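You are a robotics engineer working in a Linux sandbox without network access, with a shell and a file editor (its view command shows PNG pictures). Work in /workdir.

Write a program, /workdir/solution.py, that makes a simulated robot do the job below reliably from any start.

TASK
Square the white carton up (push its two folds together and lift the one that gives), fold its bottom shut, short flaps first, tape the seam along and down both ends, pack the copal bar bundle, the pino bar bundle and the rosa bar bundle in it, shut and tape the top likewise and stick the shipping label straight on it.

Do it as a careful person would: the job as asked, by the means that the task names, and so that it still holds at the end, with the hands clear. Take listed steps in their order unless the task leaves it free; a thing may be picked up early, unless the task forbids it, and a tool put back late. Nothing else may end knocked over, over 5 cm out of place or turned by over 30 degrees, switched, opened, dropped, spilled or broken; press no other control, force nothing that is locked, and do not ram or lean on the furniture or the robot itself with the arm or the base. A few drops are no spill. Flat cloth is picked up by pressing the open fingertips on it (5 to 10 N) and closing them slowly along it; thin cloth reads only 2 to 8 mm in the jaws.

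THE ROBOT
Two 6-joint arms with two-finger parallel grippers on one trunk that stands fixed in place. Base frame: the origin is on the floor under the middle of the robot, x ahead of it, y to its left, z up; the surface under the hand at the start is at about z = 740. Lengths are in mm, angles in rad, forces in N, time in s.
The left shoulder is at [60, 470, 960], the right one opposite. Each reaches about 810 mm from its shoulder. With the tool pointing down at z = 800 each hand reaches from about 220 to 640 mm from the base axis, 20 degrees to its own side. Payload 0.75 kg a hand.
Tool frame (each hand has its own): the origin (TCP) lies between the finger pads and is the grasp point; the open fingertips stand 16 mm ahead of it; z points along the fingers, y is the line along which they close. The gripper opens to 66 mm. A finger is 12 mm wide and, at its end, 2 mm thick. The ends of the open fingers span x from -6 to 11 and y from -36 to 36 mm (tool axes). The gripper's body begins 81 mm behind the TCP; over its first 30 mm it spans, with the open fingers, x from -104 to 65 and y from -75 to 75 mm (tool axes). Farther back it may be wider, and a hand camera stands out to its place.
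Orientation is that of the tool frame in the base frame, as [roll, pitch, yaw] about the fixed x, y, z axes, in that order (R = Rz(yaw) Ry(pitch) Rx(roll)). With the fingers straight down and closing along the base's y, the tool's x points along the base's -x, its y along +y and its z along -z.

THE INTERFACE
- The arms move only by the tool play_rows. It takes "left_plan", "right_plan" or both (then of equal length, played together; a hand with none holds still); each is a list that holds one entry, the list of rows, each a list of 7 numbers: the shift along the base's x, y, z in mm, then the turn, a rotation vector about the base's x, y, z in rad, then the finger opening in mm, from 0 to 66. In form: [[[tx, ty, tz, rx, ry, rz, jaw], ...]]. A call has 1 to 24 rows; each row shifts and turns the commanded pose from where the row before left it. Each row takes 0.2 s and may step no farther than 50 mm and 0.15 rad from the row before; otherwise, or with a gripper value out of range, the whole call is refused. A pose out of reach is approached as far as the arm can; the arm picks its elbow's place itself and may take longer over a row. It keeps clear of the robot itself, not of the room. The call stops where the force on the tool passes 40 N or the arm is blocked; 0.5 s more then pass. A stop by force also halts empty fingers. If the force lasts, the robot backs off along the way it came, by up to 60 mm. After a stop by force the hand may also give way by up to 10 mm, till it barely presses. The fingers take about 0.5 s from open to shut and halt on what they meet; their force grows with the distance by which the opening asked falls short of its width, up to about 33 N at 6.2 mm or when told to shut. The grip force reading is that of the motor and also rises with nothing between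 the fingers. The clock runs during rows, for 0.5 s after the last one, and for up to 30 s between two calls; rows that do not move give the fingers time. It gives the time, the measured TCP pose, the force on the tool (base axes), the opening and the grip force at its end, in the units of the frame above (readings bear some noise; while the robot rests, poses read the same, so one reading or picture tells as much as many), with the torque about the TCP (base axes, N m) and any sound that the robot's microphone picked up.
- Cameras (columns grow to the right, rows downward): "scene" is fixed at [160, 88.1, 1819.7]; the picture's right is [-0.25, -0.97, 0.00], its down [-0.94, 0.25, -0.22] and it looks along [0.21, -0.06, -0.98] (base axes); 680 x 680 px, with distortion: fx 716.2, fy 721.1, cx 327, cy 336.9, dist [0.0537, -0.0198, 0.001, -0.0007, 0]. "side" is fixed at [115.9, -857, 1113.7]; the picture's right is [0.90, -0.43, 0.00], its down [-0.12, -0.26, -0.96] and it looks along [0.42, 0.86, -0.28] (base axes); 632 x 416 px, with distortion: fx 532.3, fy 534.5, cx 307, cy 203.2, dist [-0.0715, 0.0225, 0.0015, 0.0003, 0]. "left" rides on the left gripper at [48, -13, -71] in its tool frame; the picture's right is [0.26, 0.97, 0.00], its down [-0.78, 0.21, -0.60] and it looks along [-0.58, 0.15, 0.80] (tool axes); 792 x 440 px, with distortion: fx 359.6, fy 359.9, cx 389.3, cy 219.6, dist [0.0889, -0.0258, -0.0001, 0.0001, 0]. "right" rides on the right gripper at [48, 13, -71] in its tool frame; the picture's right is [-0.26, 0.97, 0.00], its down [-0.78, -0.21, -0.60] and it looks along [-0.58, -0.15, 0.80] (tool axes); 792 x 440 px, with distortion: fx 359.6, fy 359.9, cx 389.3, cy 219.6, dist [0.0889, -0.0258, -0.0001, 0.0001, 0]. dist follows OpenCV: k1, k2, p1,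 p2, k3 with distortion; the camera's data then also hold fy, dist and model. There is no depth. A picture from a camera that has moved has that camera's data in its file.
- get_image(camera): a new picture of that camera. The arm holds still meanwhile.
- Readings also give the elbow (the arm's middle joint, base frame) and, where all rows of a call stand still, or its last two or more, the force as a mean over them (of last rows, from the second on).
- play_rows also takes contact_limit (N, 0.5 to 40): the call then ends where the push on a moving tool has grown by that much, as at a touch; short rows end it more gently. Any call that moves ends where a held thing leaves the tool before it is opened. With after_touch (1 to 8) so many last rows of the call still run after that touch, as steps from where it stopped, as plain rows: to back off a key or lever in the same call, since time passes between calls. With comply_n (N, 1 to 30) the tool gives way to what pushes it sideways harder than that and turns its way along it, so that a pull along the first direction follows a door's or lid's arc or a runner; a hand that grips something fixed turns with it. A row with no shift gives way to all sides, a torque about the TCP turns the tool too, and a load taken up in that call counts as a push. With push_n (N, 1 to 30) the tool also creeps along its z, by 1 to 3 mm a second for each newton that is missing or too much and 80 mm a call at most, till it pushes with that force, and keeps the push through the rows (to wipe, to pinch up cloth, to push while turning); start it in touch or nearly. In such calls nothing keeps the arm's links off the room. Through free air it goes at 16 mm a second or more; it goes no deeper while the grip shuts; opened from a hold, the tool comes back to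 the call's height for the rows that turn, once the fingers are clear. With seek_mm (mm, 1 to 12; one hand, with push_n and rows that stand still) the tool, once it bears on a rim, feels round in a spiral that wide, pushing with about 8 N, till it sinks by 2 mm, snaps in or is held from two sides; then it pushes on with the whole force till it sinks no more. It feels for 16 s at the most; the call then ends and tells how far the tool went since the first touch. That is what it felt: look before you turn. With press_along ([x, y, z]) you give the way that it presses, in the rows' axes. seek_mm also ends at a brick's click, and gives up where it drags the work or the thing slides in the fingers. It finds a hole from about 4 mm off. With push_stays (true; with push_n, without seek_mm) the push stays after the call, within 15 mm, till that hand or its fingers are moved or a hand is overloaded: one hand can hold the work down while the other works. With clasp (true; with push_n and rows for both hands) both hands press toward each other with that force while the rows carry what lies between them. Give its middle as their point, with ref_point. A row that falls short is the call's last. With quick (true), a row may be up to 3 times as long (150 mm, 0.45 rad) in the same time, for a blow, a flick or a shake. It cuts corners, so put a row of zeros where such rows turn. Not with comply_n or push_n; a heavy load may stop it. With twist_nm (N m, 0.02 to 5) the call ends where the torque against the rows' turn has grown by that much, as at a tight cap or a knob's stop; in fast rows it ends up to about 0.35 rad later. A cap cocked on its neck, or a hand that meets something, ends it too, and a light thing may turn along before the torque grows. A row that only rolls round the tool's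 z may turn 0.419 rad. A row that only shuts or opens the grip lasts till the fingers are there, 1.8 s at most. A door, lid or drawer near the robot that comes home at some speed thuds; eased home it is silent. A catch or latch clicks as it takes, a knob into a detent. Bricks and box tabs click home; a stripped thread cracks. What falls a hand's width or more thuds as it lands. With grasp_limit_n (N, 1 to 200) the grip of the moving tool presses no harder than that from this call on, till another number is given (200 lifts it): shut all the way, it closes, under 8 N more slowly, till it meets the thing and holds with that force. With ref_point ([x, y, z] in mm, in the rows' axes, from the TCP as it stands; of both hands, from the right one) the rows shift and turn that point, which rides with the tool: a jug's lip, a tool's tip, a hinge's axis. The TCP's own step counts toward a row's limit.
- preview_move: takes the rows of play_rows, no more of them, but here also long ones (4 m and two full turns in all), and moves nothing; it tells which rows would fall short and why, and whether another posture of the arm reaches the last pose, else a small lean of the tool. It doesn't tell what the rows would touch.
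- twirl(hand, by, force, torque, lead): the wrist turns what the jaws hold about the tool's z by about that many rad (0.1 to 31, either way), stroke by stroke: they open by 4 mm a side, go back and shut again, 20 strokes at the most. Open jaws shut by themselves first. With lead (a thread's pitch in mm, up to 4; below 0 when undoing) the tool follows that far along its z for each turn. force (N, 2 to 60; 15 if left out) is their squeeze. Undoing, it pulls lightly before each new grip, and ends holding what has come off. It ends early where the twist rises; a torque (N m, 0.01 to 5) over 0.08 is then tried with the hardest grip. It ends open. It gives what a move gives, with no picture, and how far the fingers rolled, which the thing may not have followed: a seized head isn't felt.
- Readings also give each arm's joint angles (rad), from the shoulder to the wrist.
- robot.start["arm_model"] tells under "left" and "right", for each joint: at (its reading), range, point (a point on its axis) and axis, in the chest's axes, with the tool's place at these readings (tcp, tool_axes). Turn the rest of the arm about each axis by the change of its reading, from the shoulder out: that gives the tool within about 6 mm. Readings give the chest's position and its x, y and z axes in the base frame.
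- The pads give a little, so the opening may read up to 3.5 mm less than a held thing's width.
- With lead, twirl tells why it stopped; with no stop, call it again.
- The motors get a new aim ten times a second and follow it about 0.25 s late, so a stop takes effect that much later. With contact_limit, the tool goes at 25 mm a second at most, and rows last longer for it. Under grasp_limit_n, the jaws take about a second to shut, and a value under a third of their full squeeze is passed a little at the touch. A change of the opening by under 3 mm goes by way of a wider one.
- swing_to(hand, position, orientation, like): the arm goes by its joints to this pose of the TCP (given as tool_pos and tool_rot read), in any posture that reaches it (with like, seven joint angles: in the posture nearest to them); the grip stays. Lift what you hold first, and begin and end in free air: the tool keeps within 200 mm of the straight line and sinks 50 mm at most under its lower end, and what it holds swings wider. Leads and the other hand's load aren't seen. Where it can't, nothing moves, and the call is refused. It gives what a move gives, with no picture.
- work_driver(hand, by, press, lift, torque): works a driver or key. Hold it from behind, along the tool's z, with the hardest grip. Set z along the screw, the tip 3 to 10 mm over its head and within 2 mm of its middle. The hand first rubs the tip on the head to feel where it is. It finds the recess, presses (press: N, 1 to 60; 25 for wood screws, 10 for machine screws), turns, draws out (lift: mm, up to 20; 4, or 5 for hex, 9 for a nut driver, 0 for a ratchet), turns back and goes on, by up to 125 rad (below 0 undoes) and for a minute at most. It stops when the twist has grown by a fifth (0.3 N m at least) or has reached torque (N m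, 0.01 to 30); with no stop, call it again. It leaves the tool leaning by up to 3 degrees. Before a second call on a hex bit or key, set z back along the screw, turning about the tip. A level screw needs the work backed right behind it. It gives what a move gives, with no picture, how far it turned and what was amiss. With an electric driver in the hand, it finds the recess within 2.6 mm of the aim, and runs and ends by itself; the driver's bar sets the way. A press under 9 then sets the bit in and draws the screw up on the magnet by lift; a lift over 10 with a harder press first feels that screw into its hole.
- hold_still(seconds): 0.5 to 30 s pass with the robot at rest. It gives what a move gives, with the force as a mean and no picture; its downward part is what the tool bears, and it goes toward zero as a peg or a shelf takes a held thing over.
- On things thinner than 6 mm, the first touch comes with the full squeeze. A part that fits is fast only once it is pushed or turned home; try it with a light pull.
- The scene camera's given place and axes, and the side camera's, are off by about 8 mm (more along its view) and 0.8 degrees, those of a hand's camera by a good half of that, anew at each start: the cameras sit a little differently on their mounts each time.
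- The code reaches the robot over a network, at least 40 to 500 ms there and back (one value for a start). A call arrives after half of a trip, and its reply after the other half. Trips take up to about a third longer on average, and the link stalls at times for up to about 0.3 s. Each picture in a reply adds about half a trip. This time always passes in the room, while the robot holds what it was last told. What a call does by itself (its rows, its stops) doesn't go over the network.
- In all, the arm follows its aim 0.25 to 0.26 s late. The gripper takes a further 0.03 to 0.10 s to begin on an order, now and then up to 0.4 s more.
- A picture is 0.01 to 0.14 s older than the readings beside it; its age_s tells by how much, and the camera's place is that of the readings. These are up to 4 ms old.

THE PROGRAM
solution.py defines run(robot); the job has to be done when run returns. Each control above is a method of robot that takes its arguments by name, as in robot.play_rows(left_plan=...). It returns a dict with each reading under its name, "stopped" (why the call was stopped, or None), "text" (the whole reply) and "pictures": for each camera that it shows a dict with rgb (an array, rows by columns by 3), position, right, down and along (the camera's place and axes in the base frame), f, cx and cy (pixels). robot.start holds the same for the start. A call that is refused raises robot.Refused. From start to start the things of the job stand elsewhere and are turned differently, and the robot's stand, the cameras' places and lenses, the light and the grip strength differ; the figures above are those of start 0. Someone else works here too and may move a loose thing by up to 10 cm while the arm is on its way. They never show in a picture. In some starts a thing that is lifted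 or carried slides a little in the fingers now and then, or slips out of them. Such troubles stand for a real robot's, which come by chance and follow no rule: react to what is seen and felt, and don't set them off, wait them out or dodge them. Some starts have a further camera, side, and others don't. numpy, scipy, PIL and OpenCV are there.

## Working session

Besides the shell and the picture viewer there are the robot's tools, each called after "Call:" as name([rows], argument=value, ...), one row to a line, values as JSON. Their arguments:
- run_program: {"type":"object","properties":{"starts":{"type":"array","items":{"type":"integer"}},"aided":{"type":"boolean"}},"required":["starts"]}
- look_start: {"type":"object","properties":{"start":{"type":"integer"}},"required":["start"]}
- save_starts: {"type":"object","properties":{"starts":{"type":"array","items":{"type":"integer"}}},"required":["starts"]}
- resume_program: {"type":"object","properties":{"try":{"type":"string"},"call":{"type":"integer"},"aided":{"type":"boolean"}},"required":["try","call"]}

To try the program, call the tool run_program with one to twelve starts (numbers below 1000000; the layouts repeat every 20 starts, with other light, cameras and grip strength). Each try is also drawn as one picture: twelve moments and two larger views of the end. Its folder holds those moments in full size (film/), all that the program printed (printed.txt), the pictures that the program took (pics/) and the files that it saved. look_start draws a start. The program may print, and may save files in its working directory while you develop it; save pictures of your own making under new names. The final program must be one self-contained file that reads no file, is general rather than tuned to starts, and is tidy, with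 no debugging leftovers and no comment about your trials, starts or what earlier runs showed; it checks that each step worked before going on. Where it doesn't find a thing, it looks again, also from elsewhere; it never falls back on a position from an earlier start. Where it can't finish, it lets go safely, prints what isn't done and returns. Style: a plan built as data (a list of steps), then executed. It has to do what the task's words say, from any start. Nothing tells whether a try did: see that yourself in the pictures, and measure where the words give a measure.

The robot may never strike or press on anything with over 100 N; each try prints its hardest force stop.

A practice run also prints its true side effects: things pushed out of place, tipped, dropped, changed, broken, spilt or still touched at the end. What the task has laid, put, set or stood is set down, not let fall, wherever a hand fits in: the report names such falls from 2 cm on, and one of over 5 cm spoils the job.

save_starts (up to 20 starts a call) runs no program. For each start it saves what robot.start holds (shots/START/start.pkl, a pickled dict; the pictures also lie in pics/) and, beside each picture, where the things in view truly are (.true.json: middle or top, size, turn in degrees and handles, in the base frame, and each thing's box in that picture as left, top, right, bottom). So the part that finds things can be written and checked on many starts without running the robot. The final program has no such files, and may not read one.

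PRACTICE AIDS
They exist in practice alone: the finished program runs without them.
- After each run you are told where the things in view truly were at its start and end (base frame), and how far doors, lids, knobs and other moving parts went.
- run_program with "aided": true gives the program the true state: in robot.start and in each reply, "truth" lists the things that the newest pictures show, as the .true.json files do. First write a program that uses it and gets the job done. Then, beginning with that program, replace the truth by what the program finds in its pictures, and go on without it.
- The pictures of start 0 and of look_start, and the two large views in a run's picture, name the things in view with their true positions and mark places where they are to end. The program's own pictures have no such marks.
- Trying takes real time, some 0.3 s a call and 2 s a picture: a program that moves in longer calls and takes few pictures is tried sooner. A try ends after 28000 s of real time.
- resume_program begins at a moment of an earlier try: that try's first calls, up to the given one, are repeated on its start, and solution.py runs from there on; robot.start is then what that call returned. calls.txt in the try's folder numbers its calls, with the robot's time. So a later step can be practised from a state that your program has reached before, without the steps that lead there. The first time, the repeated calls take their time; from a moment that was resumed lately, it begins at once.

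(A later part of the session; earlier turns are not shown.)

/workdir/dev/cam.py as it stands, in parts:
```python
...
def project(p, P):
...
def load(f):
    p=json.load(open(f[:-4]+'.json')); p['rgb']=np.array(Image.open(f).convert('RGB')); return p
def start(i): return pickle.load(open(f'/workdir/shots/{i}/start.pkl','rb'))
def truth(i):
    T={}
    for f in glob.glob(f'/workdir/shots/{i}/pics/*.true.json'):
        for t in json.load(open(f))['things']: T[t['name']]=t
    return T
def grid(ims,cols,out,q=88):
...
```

View /workdir/v/a.jpg

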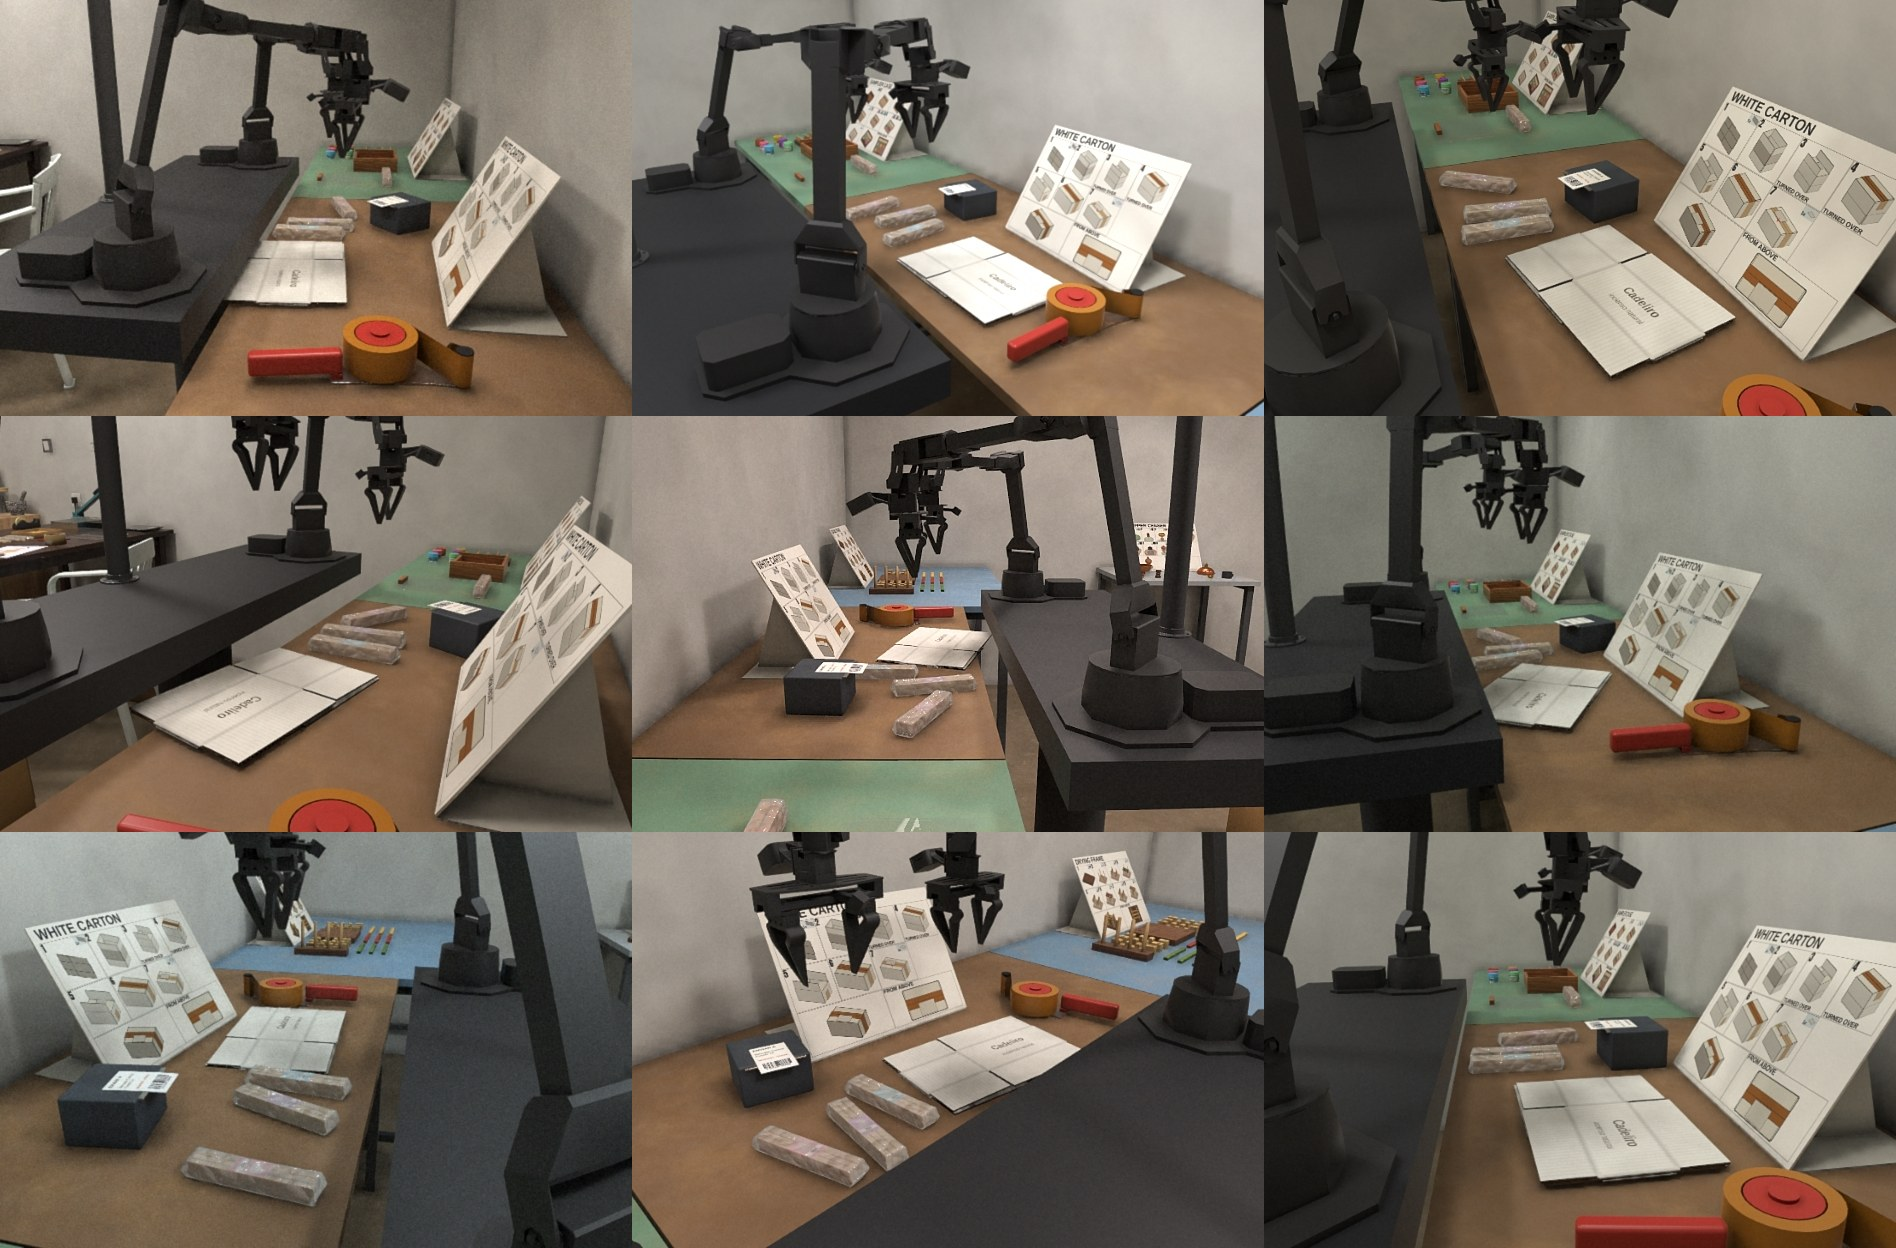

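```bash
cd /workdir
cat > solution.py <<'E'
import numpy as np, os, sys, time
from scipy.spatial.transform import Rotation as Ro
def pose(r,h): return np.array(r[h+'_tool_pos'],float), Ro.from_euler('xyz',r[h+'_tool_rot']).as_matrix()
def frame(z,y):
    z=np.array(z,float); z/=np.linalg.norm(z); y=np.array(y,float); y-=z*(y@z); y/=np.linalg.norm(y)
    return np.stack([np.cross(y,z),y,z],1)
def run(robot):
    print(os.getcwd(), os.listdir('.'), [a for a in dir(robot) if a[0]!='_'])
    r=robot.start
    cmd={h:pose(r,h) for h in ('left','right')}
    def go(h,p,R,jaw=66,**k):
        p0,R0=cmd[h]; dp=np.array(p)-p0; dr=Ro.from_matrix(R@R0.T).as_rotvec()
        n=int(max(1,np.ceil(np.linalg.norm(dp)/35),np.ceil(np.linalg.norm(dr)/0.14)))
        rows=[list(dp/n)+list(dr/n)+[jaw]]*n
        t=time.time()
        r=robot.play_rows(**{h+'_plan':[rows]},**k)
        cmd[h]=(np.array(p,float),R)
        pm,Rm=pose(r,h)
        print(h,'rows',n,'t',r['time'],'real',round(time.time()-t,2),'err',(pm-p).round(1),np.degrees(Ro.from_matrix(Rm@R.T).as_rotvec()).round(1),r[h+'_wrist_force'],r['stopped'],list(r['pictures']))
        return r
    D=frame([0,0,-1],[0,1,0])
    r=go('right',cmd['right'][0],cmd['right'][1]); print(r['text']); print(r.keys())
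    r=go('right',cmd['right'][0],cmd['right'][1])
    r=go('right',[480,-200,960],frame([0.6,0,-1],[0,1,0]))
    r=robot.get_image(camera='right'); print(r['text'], r.keys())
    print(robot.preview_move(right_plan=[[[400,0,0,0,0,0,66]]]))
    r=go('right',[540,-200,870],frame([0.6,0,-1],[0,1,0]))
    r=robot.get_image(camera='right')
    r=go('right',[330,-440,900],D)
    r=robot.get_image(camera='right'); print(r.get('truth'))
    r=go('right',[450,-440,850],D)
    r=robot.get_image(camera='right')
    r=go('right',[500,-450,820],D)
    r=robot.get_image(camera='right')
    r=go('right',[540,-560,830],frame([0,0,-1],[-1,0,0]))
    r=robot.get_image(camera='right')
    r=go('right',[530,-540,790],frame([0,0.5,-1],[-1,0,0]))
    r=robot.get_image(camera='right')
    r=go('right',[400,-570,800],frame([0,0.5,-1],[-1,0,0]))
    r=robot.get_image(camera='right')
    r=go('right',[400,-570,900],D)
    r=go('right',[540,-370,860],frame([0,0,-1],[1,0,0]))
    r=go('right',[540,-380,780],frame([0,-0.3,-1],[1,0,0]))
    r=robot.get_image(camera='right')
    r=go('right',[540,-370,900],frame([0,0,-1],[1,0,0]))
    r=go('left',[420,130,850],frame([0.3,0,-1],[0,1,0]))
    r=robot.get_image(camera='left')
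    r=go('left',[480,240,850],frame([0,-1,-1],[1,0,0]))
    r=go('left',[480,220,800],frame([0,-1,-0.7],[1,0,0]))
    r=robot.get_image(camera='left')
    r=robot.get_image(camera='scene')
E
```

```text
(no output)
```

Call:
run_program(starts=[0], aided=true)

```text
start 0: the program ran to its end; ended at 47 s after 30 calls; force stops 0; side effects: none; picture: runs/002_start0/film.png
truly, at the start (base frame, mm): white carton middle [482.0, -105.0, 742.0], turned -108.0 degrees; copal bar bundle middle [363.0, 85.0, 753.0], turned -87.0 degrees; white carton inside top [442.0, -91.0, 808.0], turned -108.0 degrees; pino bar bundle middle [363.0, 147.0, 753.0], turned -90.0 degrees; rosa bar bundle middle [348.0, 311.0, 753.0], turned 173.0 degrees; shipping label middle [501.0, 130.0, 815.0], turned -88.0 degrees; white carton back bottom flap middle [364.0, -203.0, 750.0], turned to 0.0 degrees (shut 90.0, open 0.0); white carton front bottom flap middle [405.0, -79.0, 742.0], turned to 0.0 degrees (shut 90.0, open 0.0); white carton left bottom flap middle [421.0, -42.0, 748.0], turned to 0.0 degrees (shut 90.0, open 0.0); white carton back wall middle [441.0, -228.0, 750.0], turned to 178.0 degrees (shut 90.0, open 0.0); white carton left wall middle [495.0, -67.0, 748.0], turned to 2.0 degrees (shut 90.0, open 0.0); white carton right bottom flap middle [355.0, -242.0, 744.0], turned to -0.0 degrees (shut 90.0, open 0.0); white carton right wall middle [429.0, -266.0, 744.0], turned to 2.0 degrees (shut 90.0, open 0.0); white carton back top flap middle [519.0, -254.0, 750.0], turned to 0.0 degrees (shut 90.0, open 0.0); white carton front top flap middle [559.0, -130.0, 742.0], turned to 0.0 degrees (shut 90.0, open 0.0); white carton left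 top flap middle [568.0, -91.0, 748.0], turned to 0.0 degrees (shut 90.0, open 0.0)
truly, at the end (base frame, mm): white carton middle [482.0, -105.0, 742.0], turned -108.0 degrees; copal bar bundle middle [363.0, 85.0, 753.0], turned -87.0 degrees; white carton inside top [442.0, -91.0, 808.0], turned -108.0 degrees; pino bar bundle middle [363.0, 147.0, 753.0], turned -90.0 degrees; rosa bar bundle middle [348.0, 311.0, 753.0], turned 173.0 degrees; shipping label middle [501.0, 130.0, 815.0], turned -88.0 degrees; label feeder middle [539.0, 131.0, 777.0], turned -88.0 degrees; red tape gun middle [414.0, -439.0, 769.0], turned 15.0 degrees; white carton back top flap middle [519.0, -254.0, 750.0], turned to 0.0 degrees (shut 90.0, open 0.0); white carton right wall middle [429.0, -266.0, 744.0], turned to 2.0 degrees (shut 90.0, open 0.0); white carton back wall middle [441.0, -228.0, 750.0], turned to 178.0 degrees (shut 90.0, open 0.0); leaflet middle [724.0, -223.0, 873.0], turned -90.0 degrees; white carton right bottom flap middle [355.0, -242.0, 744.0], turned to -0.0 degrees (shut 90.0, open 0.0); white carton back bottom flap middle [364.0, -203.0, 750.0], turned to 0.0 degrees (shut 90.0, open 0.0); white carton front top flap middle [559.0, -130.0, 742.0], turned to 0.0 degrees (shut 90.0, open 0.0); white carton left bottom flap middle [421.0, -42.0, 748.0], turned to 0.0 degrees (shut 90.0, open 0.0)
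truly, parts that move: white carton back bottom flap turns from 90 (shut) to 0 (open) degrees: 0 at the start, 0 to 0 on the way, 0 at the end; white carton front bottom flap turns from 90 (shut) to 0 (open) degrees: 0 at the start, 0 to 0 on the way, 0 at the end; white carton left bottom flap turns from 90 (shut) to 0 (open) degrees: 0 at the start, 0 to 0 on the way, 0 at the end; white carton back wall turns from 90 (shut) to 0 (open) degrees: 178 at the start, 178 to 178 on the way, 178 at the end; white carton left wall turns from 90 (shut) to 0 (open) degrees: 2 at the start, 2 to 2 on the way, 2 at the end; white carton right bottom flap turns from 90 (shut) to 0 (open) degrees: -0 at the start, -0 to -0 on the way, -0 at the end; white carton right wall turns from 90 (shut) to 0 (open) degrees: 2 at the start, 2 to 2 on the way, 2 at the end; white carton back top flap turns from 90 (shut) to 0 (open) degrees: 0 at the start, 0 to 0 on the way, 0 at the end
 744.0]], 'moves': 'turns', 'axis': [-0.31, -0.95, 0.03], 'pivot': [471.0, -280.0, 744.0], 'now': -0.0, 'shut_open': [90.0, 0.0]}, {'name': 'white carton back bottom flap', 'centre': [364.0, -203.0, 750.0], 'handles': [[330.0, -227.0, 750.0]], 'moves': 'turns', 'axis': [-0.31, -0.95, 0.0], 'pivot': [396.0, -213.0, 750.0], 'now': 0.0, 'shut_open': [90.0, 0.0]}, {'name': 'white carton back wall', 'centre': [441.0, -228.0, 750.0], 'moves': 'turns', 'axis': [-0.95, 0.31, 0.0], 'pivot': [408.0, -328.0, 748.0], 'now': 178.0, 'shut_open': [90.0, 0.0]}, {'name': 'white carton back top flap', 'centre': [519.0, -254.0, 750.0], 'handles': [[542.0, -261.0, 750.0]], 'moves': 'turns', 'axis': [0.31, 0.95, 0.0], 'pivot': [487.0, -243.0, 750.0], 'now': 0.0, 'shut_open': [90.0, 0.0]}, {'name': 'label feeder', 'centre': [539.0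, 131.0, 777.0], 'size': [120.0, 118.0, 75.0], 'yaw': -88.0, 'tilt': 0, 'foot_top_z': [740.0, 815.0]}, {'name': 'white carton left bottom flap', 'centre': [421.0, -42.0, 748.0], 'handles': [[391.0, -54.0, 749.0]], 'moves': 'turns', 'axis': [-0.31, -0.95, 0.03], 'pivot': [453.0, -53.0, 748.0], 'now': 0.0, 'shut_open': [90.0, 0.0]}, {'name': 'white carton front bottom flap', 'centre': [405.0, -79.0, 742.0], 'handles': [[392.0, -39.0, 742.0]], 'moves': 'turns', 'axis': [0.31, 0.95, 0.0], 'pivot': [436.0, -90.0, 742.0], 'now': 0.0, 'shut_open': [90.0, 0.0]}]
right rows 4 t 13.8 real 1.45 err [-4.2  2.1  6.4] [ 0.8 -0.1  0. ] [-2.9, 0.3, -0.3] None []
right rows 2 t 16.0 real 0.93 err [-5.1  0.7  5.6] [ 0.9 -0.1  0. ] [-3.7, -0.3, 0.8] None []
right rows 12 t 20.3 real 3.28 err [-4.6  2.8  3.1] [ 1.   2.  -0.3] [-4.2, 0.0, 0.8] None []
right rows 4 t 22.9 real 1.21 err [-4.3  1.4  5. ] [0.4 1.7 0.7] [-4.6, 2.3, 1.2] None []
right rows 4 t 25.4 real 1.14 err [-2.6  3.6 -3.3] [2.  2.8 0.4] [3.2, -1.6, -1.6] None []
right rows 12 t 29.6 real 2.29 err [-5.9  1.3 -5.1] [ 2.1  1.5 -0.1] [-0.5, 0.5, -3.3] None []
right rows 12 t 33.0 real 3.42 err [-3.9 -1.1  4.7] [-1.2 -0.2  0.3] [-4.2, -0.9, 0.0] None []
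right rows 3 t 34.7 real 1.4 err [ 2.8  3.6 25.6] [ 0.  -2.3  0.4] [-0.4, 1.1, 2.9] None []
right rows 4 t 37.2 real 1.57 err [ -5.5  -1.  -17.6] [-1.9  1.9 -0. ] [0.2, -0.3, -3.0] None []
left rows 6 t 39.4 real 1.46 err [-3.3  4.8  0.8] [ 0.1  0.2 -0.2] [-1.0, 2.1, 0.1] None []
left rows 12 t 43.7 real 2.67 err [-3.7  1.1  1.5] [-0.5  1.4 -0.2] [-3.4, 0.1, 0.6] None []
left rows 2 t 45.1 real 1.15 err [-5.1  2.4 -0.4] [-0.   1.  -0.9] [-4.0, 0.6, 0.4] None []
```

```bash
cd /workdir; ls -R runs/002_start0; cut -c1-1800 runs/002_start0/printed.txt | head -70; cat runs/002_start0/calls.txt | cut -c1-200| head -8
```

```text
runs/002_start0:
calls.txt
film
film.png
pics
printed.txt
solution.py

runs/002_start0/film:
00_0s.png
01_5s.png
02_11s.png
03_16s.png
04_23s.png
05_30s.png
06_30s.png
07_35s.png
08_40s.png
09_45s.png
10_46s.png
11_47s.png

runs/002_start0/pics:
000_left.json
000_left.png
000_right.json
000_right.png
000_scene.json
000_scene.png
000_side.json
000_side.png
004_right.json
004_right.png
008_right.json
008_right.png
011_right.json
011_right.png
013_right.json
013_right.png
015_right.json
015_right.png
018_right.json
018_right.png
021_right.json
021_right.png
023_right.json
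023_right.png
029_right.json
029_right.png
032_left.json
032_left.png
037_left.json
037_left.png
038_scene.json
038_scene.png
/workdir/runs/002_start0 ['.link', 'solution.py', 'printed.txt', 'pics'] ['Refused', 'start']
right rows 1 t 1.1 real 0.74 err [ 0.  -0.2  0.1] [ 0.  -0.  -0.1] [-0.2, -0.7, 0.0] None []
time: 1.1
left_tool_pos: [357.5, 217.0, 1025.8]
left_tool_rot: [3.133, -0.009, -3.141]
left_wrist_force: [0.3, -0.4, 0.4]
left_mean force: [0.68, -0.57, 0.65]
left_ft_torque: [-0.02, 0.03, 0.02]
left_gripper_width: 65.9
left_grip_force: 0.1
left_joint angles: [0.705, 0.117, 0.0, 1.538, 0.0, 1.499, 0.703]
left_elbow: [132.1, 409.0, 1251.0]
right_tool_pos: [396.3, -132.7, 971.0]
right_tool_rot: [-3.131, -0.009, -3.14]
right_wrist_force: [-0.2, -0.7, 0.0]
right_mean force: [-1.46, -1.45, -0.49]
right_ft_torque: [0.04, -0.12, -0.03]
right_gripper_width: 65.9
right_grip_force: 0.0
right_joint angles: [0.787, 0.438, 0.0, 1.253, 0.0, 1.464, 0.784]
right_elbow: [188.0, -341.9, 1206.0]
right joints allow a turn about the tool's z of: [2.269, -3.84]
chest position: [0.1, -0.0, 960.0]
chest axes: [[1.0, 0.0, 0.0], [0.0, 1.0, 0.0], [0.0, 0.0, 1.0]]
dict_keys(['stopped', 'text', 'time', 'left_tool_pos', 'left_tool_rot', 'left_wrist_force', 'left_mean force', 'left_ft_torque', 'left_gripper_width', 'left_grip_force', 'left_joint angles', 'left_elbow', 'right_tool_pos', 'right_tool_rot', 'right_wrist_force', 'right_mean force', 'right_ft_torque', 'right_gripper_width', 'right_grip_force', 'right_joint angles', 'right_elbow', "right joints allow a turn about the tool's z of", 'chest position', 'chest axes', 'truth', 'pictures'])
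right rows 1 t 2.3 real 0.88 err [ 0.1 -0.2  0.3] [ 0.  -0.  -0.1] [-0.9, -1.3, -1.2] None []
right rows 4 t 4.1 real 1.31 err [ -1.3   1.  -10.7] [-0.7  1.5  0.5] [3.7, 2.8, 1.0] None []
taken dict_keys(['stopped', 'text', 'taken', 'truth', 'pictures'])
{'stopped': None, 'text': 'right hand would fall short: row 1 (row 1: the arm is stretched; short by 201.0 mm and 0.0 rad; no clear posture reaches the last pose from here)', 'right hand would fall short': 'row 1 (row 1: the arm is stretched; short by 201.0 mm and 0.0 rad; no clear posture reaches the last pose from here)', 'truth': [{'name': 'white carton', 'centre': [482.0, -105.0, 742.0], 'size': [210.0, 96.0, 4.0], 'yaw': -108.0, 'tilt': 0, 'foot_top_z': [740.0, 743.0]}, {'name': 'copal bar bundle', 'centre': [363.0, 85.0, 753.0], 'size': [34.0, 175.0, 25.0], 'yaw': -87.0, 'tilt': 0, 'foot_top_z': [740.0, 765.0]}, {'name': 'white carton inside', 'top': [442.0, -91.0, 808.0], 'size': [198.0, 118.0], 'yaw': -108.0}, {'name': 'pino bar bundle', 'centre': [363.0, 147.0, 753.0], 'size': [34.0, 175.0, 25.0], 'yaw': -90.0, 'tilt': 0, 'foot_top_z': [740.0, 765.0]}, {'name': 'rosa bar bundle', 'centre': [348.0, 311.0, 753.0], 'size': [34.0, 175.0, 25.0], 'yaw': 173.0, 'tilt': 0, 'foot_top_z': [740.0, 765.0]}, {'name': 'shipping label', 'centre': [501.0, 130.0, 815.0], 'size': [60.0, 90.0, 0.0], 'yaw': -88.0, 'tilt': 0, 'foot_top_z': [814.0, 816.0]}, {'name': 'white carton back wall', 'centre': [441.0, -228.0, 750.0], 'moves': 'turns', 'axis': [-0.95, 0.31, 0.0], 'pivot': [408.0, -328.0, 748.0], 'now': 178.0, 'shut_open': [90.0, 0.0]}, {'name': 'white carton back top flap', 'centre': [519.0, -254.0, 750.0], 'handles': [[542.0, -261.0, 750.0]], 'moves': 'turns', 'axis': [0.31, 0.95, 0.0], 'pivot': [487.0, -243.0, 750.0], 'now':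 0.0, 'shut_open': [90.0, 0.0]}, {'name': 'white carton right wall', 'centre': [429.0, -266.0, 744.0], 'moves': 'turns', 'axis': [-0.95, 0.31, 0.0], 'pivot': [449.0, -204.0, 743.0], 'now': 2.0, 'shut_open': [90.0, 0.0]}, {'name': 'white carton back botto
right rows 4 t 7.2 real 2.24 err [-4.7 -1.8  3.6] [0.1 0.4 0.7] [-2.6, -2.0, 0.0] None []
right rows 10 t 11.1 real 2.13 err [-0.4  1.9  2.4] [ 0.7 -0.1 -0.1] [3.2, 1.1, -0.6] None []
[{'name': 'white carton', 'centre': [482.0, -105.0, 742.0], 'size': [210.0, 96.0, 4.0], 'yaw': -108.0, 'tilt': 0, 'foot_top_z': [740.0, 743.0]}, {'name': 'copal bar bundle', 'centre': [363.0, 85.0, 753.0], 'size': [34.0, 175.0, 25.0], 'yaw': -87.0, 'tilt': 0, 'foot_top_z': [740.0, 765.0]}, {'name': 'white carton inside', 'top': [442.0, -91.0, 808.0], 'size': [198.0, 118.0], 'yaw': -108.0}, {'name': 'pino bar bundle', 'centre': [363.0, 147.0, 753.0], 'size': [34.0, 175.0, 25.0], 'yaw': -90.0, 'tilt': 0, 'foot_top_z': [740.0, 765.0]}, {'name': 'rosa bar bundle', 'centre': [348.0, 311.0, 753.0], 'size': [34.0, 175.0, 25.0], 'yaw': 173.0, 'tilt': 0, 'foot_top_z': [740.0, 765.0]}, {'name': 'shipping label', 'centre': [501.0, 130.0, 815.0], 'size': [60.0, 90.0, 0.0], 'yaw': -88.0, 'tilt': 0, 'foot_top_z': [814.0, 816.0]}, {'name': 'red tape gun', 'centre': [425.0, -430.0, 769.0], 'size': [307.0, 125.0, 58.0], 'yaw': 15.0, 'tilt': 0, 'foot_top_z': [740.0, 798.0], 'handles': [[339.0, -471.0, 769.0]]}, {'name': 'white carton right bottom flap', 'centre': [355.0, -242.0, 744.0], 'handles': [[338.0, -215.0, 743.0]], 'moves': 'turns', 'axis': [0.31, 0.95, -0.03], 'pivot': [387.0, -252.0, 744.0], 'now': -0.0, 'shut_open': [90.0, 0.0]}, {'name': 'white carton right wall', 'centre': [429.0, -266.0, 744.0], 'moves': 'turns', 'axis': [-0.95, 0.31, 0.0], 'pivot':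 [449.0, -204.0, 743.0], 'now': 2.0, 'shut_open': [90.0, 0.0]}, {'name': 'white carton right top flap', 'centre': [502.0, -290.0, 744.0], 'handles': [[526.0, -298.0, 744.0]], 'moves': 'turns', 'axis': [-0.31, -0.95, 0.03], 'pivot': [471.0, -280.0, 744.0], 'now': -0.0, 'shut_open': [90.0, 0.0]}, {'name': 'white carton back bottom flap', 'centre': [364.0, -203.0, 750.0], 'handles': [[330.0, -227.0, 750.0]], 'moves': 'turns', 'axis'
right rows 4 t 13.8 real 1.45 err [-4.2  2.1  6.4] [ 0.8 -0.1  0. ] [-2.9, 0.3, -0.3] None []
right rows 2 t 16.0 real 0.93 err [-5.1  0.7  5.6] [ 0.9 -0.1  0. ] [-3.7, -0.3, 0.8] None []
right rows 12 t 20.3 real 3.28 err [-4.6  2.8  3.1] [ 1.   2.  -0.3] [-4.2, 0.0, 0.8] None []
right rows 4 t 22.9 real 1.21 err [-4.3  1.4  5. ] [0.4 1.7 0.7] [-4.6, 2.3, 1.2] None []
right rows 4 t 25.4 real 1.14 err [-2.6  3.6 -3.3] [2.  2.8 0.4] [3.2, -1.6, -1.6] None []
right rows 12 t 29.6 real 2.29 err [-5.9  1.3 -5.1] [ 2.1  1.5 -0.1] [-0.5, 0.5, -3.3] None []
right rows 12 t 33.0 real 3.42 err [-3.9 -1.1  4.7] [-1.2 -0.2  0.3] [-4.2, -0.9, 0.0] None []
right rows 3 t 34.7 real 1.4 err [ 2.8  3.6 25.6] [ 0.  -2.3  0.4] [-0.4, 1.1, 2.9] None []
right rows 4 t 37.2 real 1.57 err [ -5.5  -1.  -17.6] [-1.9  1.9 -0. ] [0.2, -0.3, -3.0] None []
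left rows 6 t 39.4 real 1.46 err [-3.3  4.8  0.8] [ 0.1  0.2 -0.2] [-1.0, 2.1, 0.1] None []
left rows 12 t 43.7 real 2.67 err [-3.7  1.1  1.5] [-0.5  1.4 -0.2] [-3.4, 0.1, 0.6] None []
left rows 2 t 45.1 real 1.15 err [-5.1  2.4 -0.4] [-0.   1.  -0.9] [-4.0, 0.6, 0.4] None []
1 1.1 s play_rows
2 2.3 s play_rows
3 4.1 s play_rows
4 4.6 s get_image
5 5.3 s preview_move
6 7.2 s play_rows
7 7.8 s get_image
8 11.1 s play_rows
```

```bash
cd /workdir/dev; python3 -c "
from cam import *
f=sorted(glob.glob('../runs/002_start0/pics/*.png'))[4:]
ims=[load(x)['rgb'] for x in f]
grid(ims[:6],2,'../v/a.jpg'); grid(ims[6:11],2,'../v/b.jpg')
"
```

```text
(no output)
```

View /workdir/v/a.jpg

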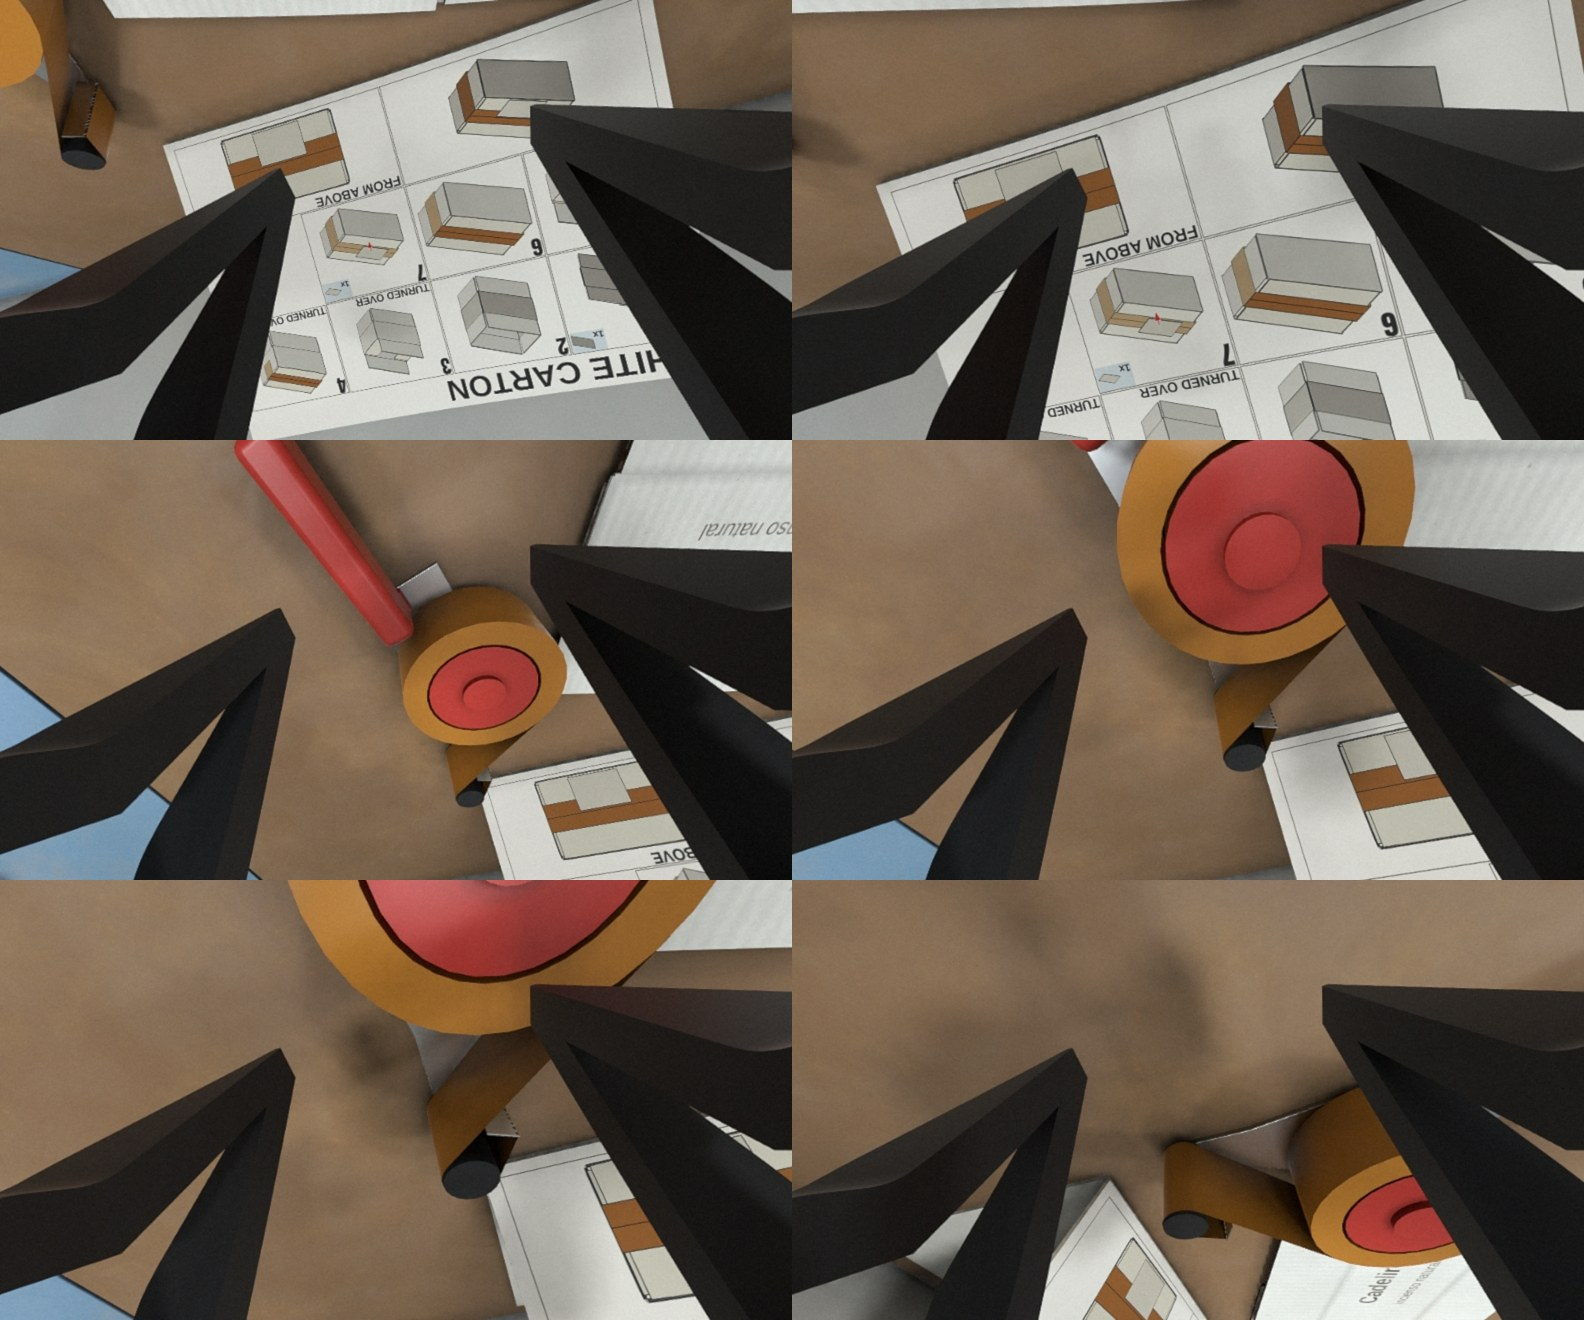

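View /workdir/v/b.jpg

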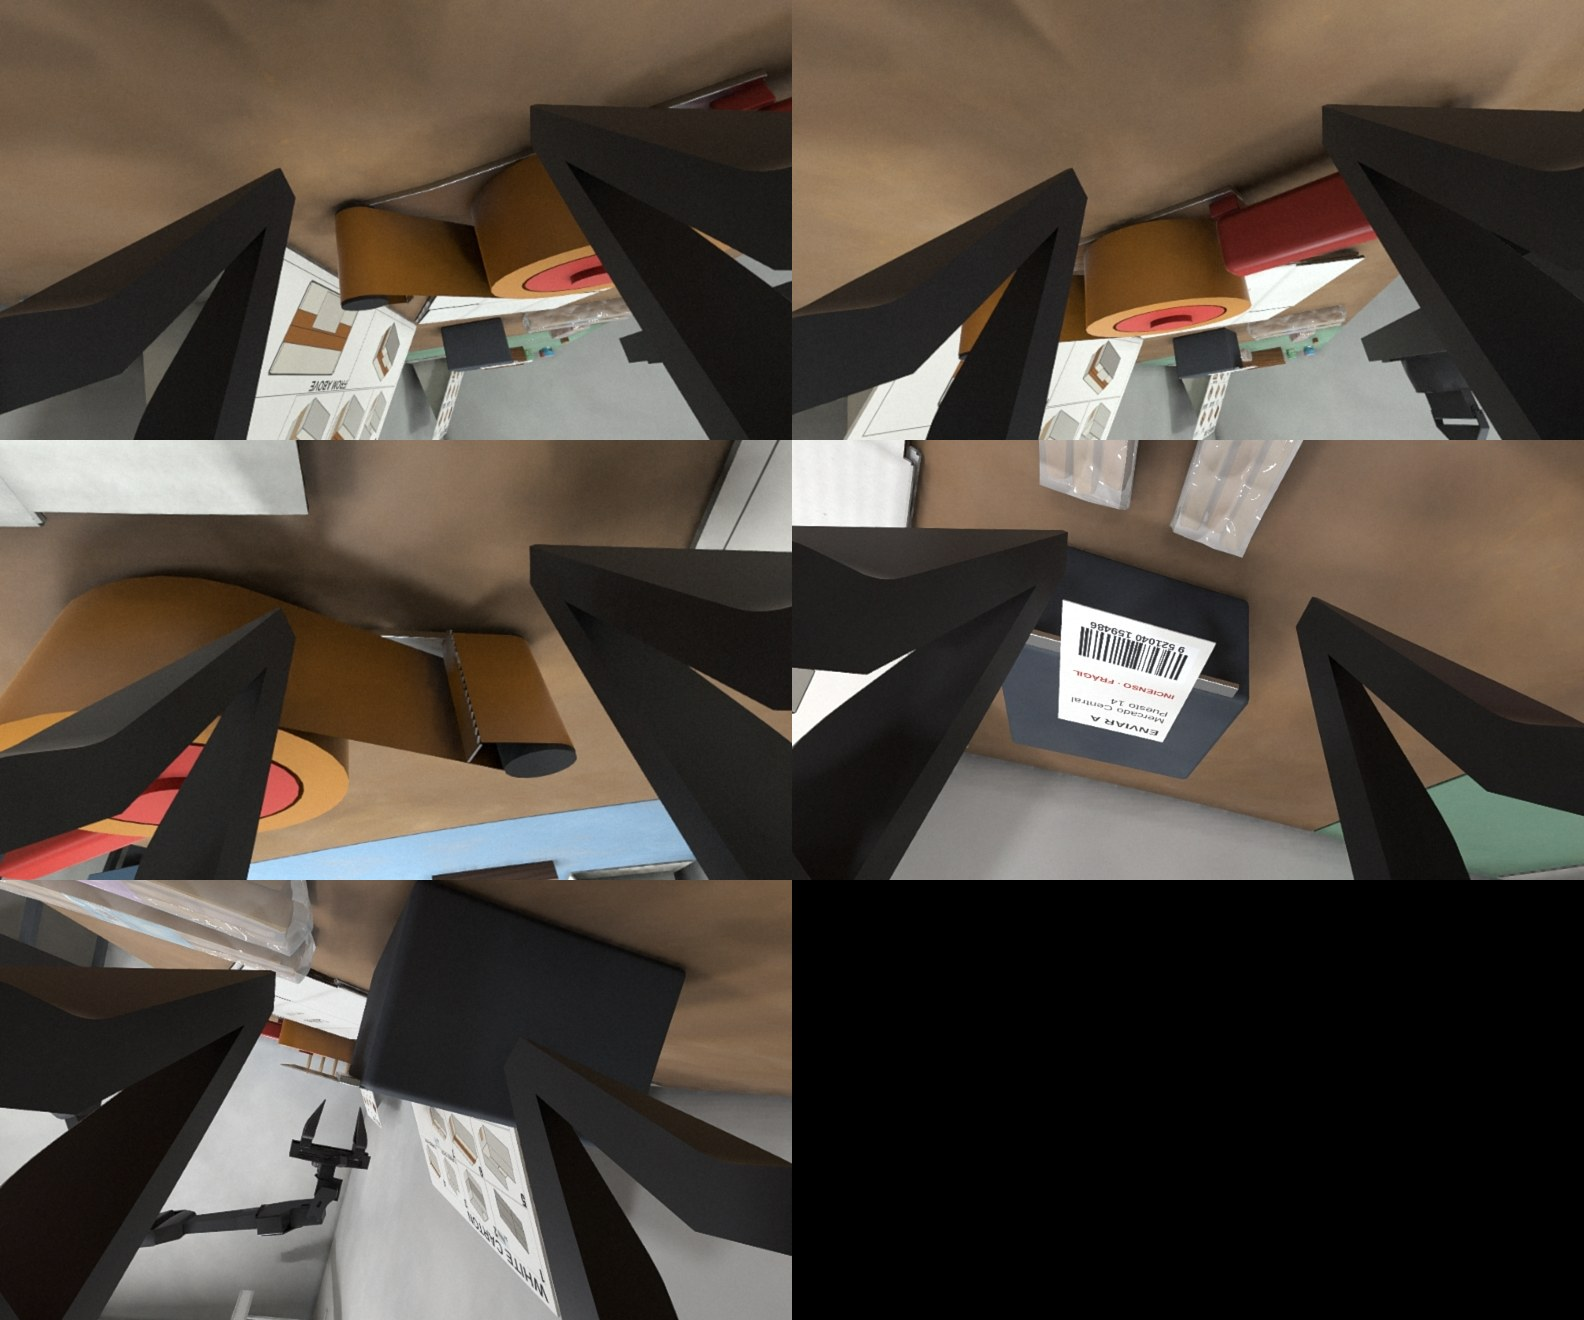

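View /workdir/runs/002_start0/film.png

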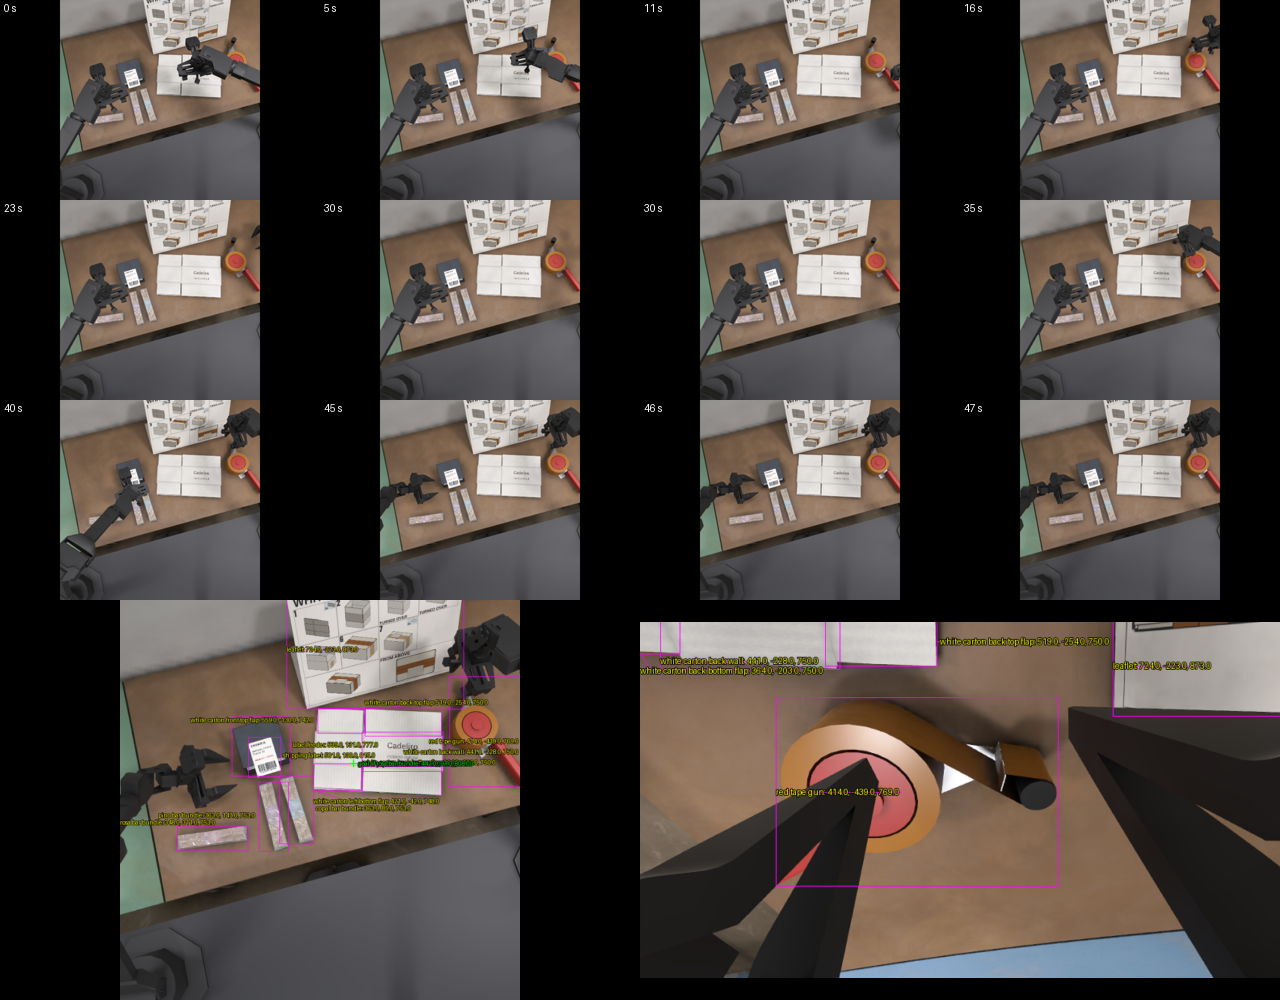

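```bash
cd /workdir/dev; cat > t1.py <<'E'
from cam import *
def rect(c,yaw,x0,x1,y0,y1,z):
    a=np.radians(yaw); u=np.array([np.cos(a),np.sin(a),0]); v=np.array([-u[1],u[0],0])
    c=np.array([c[0],c[1],z])
    return np.array([c+u*x+v*y for x,y in [(x0,y0),(x1,y0),(x1,y1),(x0,y1)]])
def draw(im,p,P,col=(0,255,0)):
    Q=np.concatenate([np.linspace(P[i],P[(i+1)%len(P)],12) for i in range(len(P))])
    uv=project(p,Q)
    for a,b in zip(uv[:-1],uv[1:]):
        if abs(a).max()<1200 and abs(b).max()<1200: cv2.line(im,tuple((a*16).astype(int)),tuple((b*16).astype(int)),col,1,cv2.LINE_AA,4)
if __name__=='__main__':
  ims=[]
  for i in [1,2,4,8,13,16]:
    T=truth(i); s=start(i)
    for c in ['left','right']:
        p=s['pictures'][c]; im=p['rgb'].copy()
        t=T['white carton']
        draw(im,p,rect(t['centre'],t['yaw'],25,235,-113,113,751)); draw(im,p,rect(t['centre'],t['yaw'],-105,25,-110,110,749))
        for n in T:
            t=T[n]
            if 'bundle' in n or 'label' in n:
                a,b,_=np.array(t['size'])/2; draw(im,p,rect(t['centre'],t['yaw'],-a,a,-b,b,t['foot_top_z'][1]))
        ims.append(cv2.resize(im,None,fx=.75,fy=.75,interpolation=cv2.INTER_AREA))
  grid(ims,3,'../v/a.jpg')
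E
python3 t1.py; MUJOCO_GL=osmesa python3 -c "
import mujoco
m=mujoco.MjModel.from_xml_string('<mujoco><worldbody><geom size=\"1\"/></worldbody></mujoco>')
r=mujoco.Renderer(m);print('ok')" 2>&1 | tail -1;  MUJOCO_GL=egl python3 -c "
import mujoco
m=mujoco.MjModel.from_xml_string('<mujoco><worldbody><geom size=\"1\"/></worldbody></mujoco>')
r=mujoco.Renderer(m);print('ok')" 2>&1 | tail -1
```

```text
AttributeError: 'NoneType' object has no attribute 'glGetError'
AttributeError: 'NoneType' object has no attribute 'eglQueryString'
```

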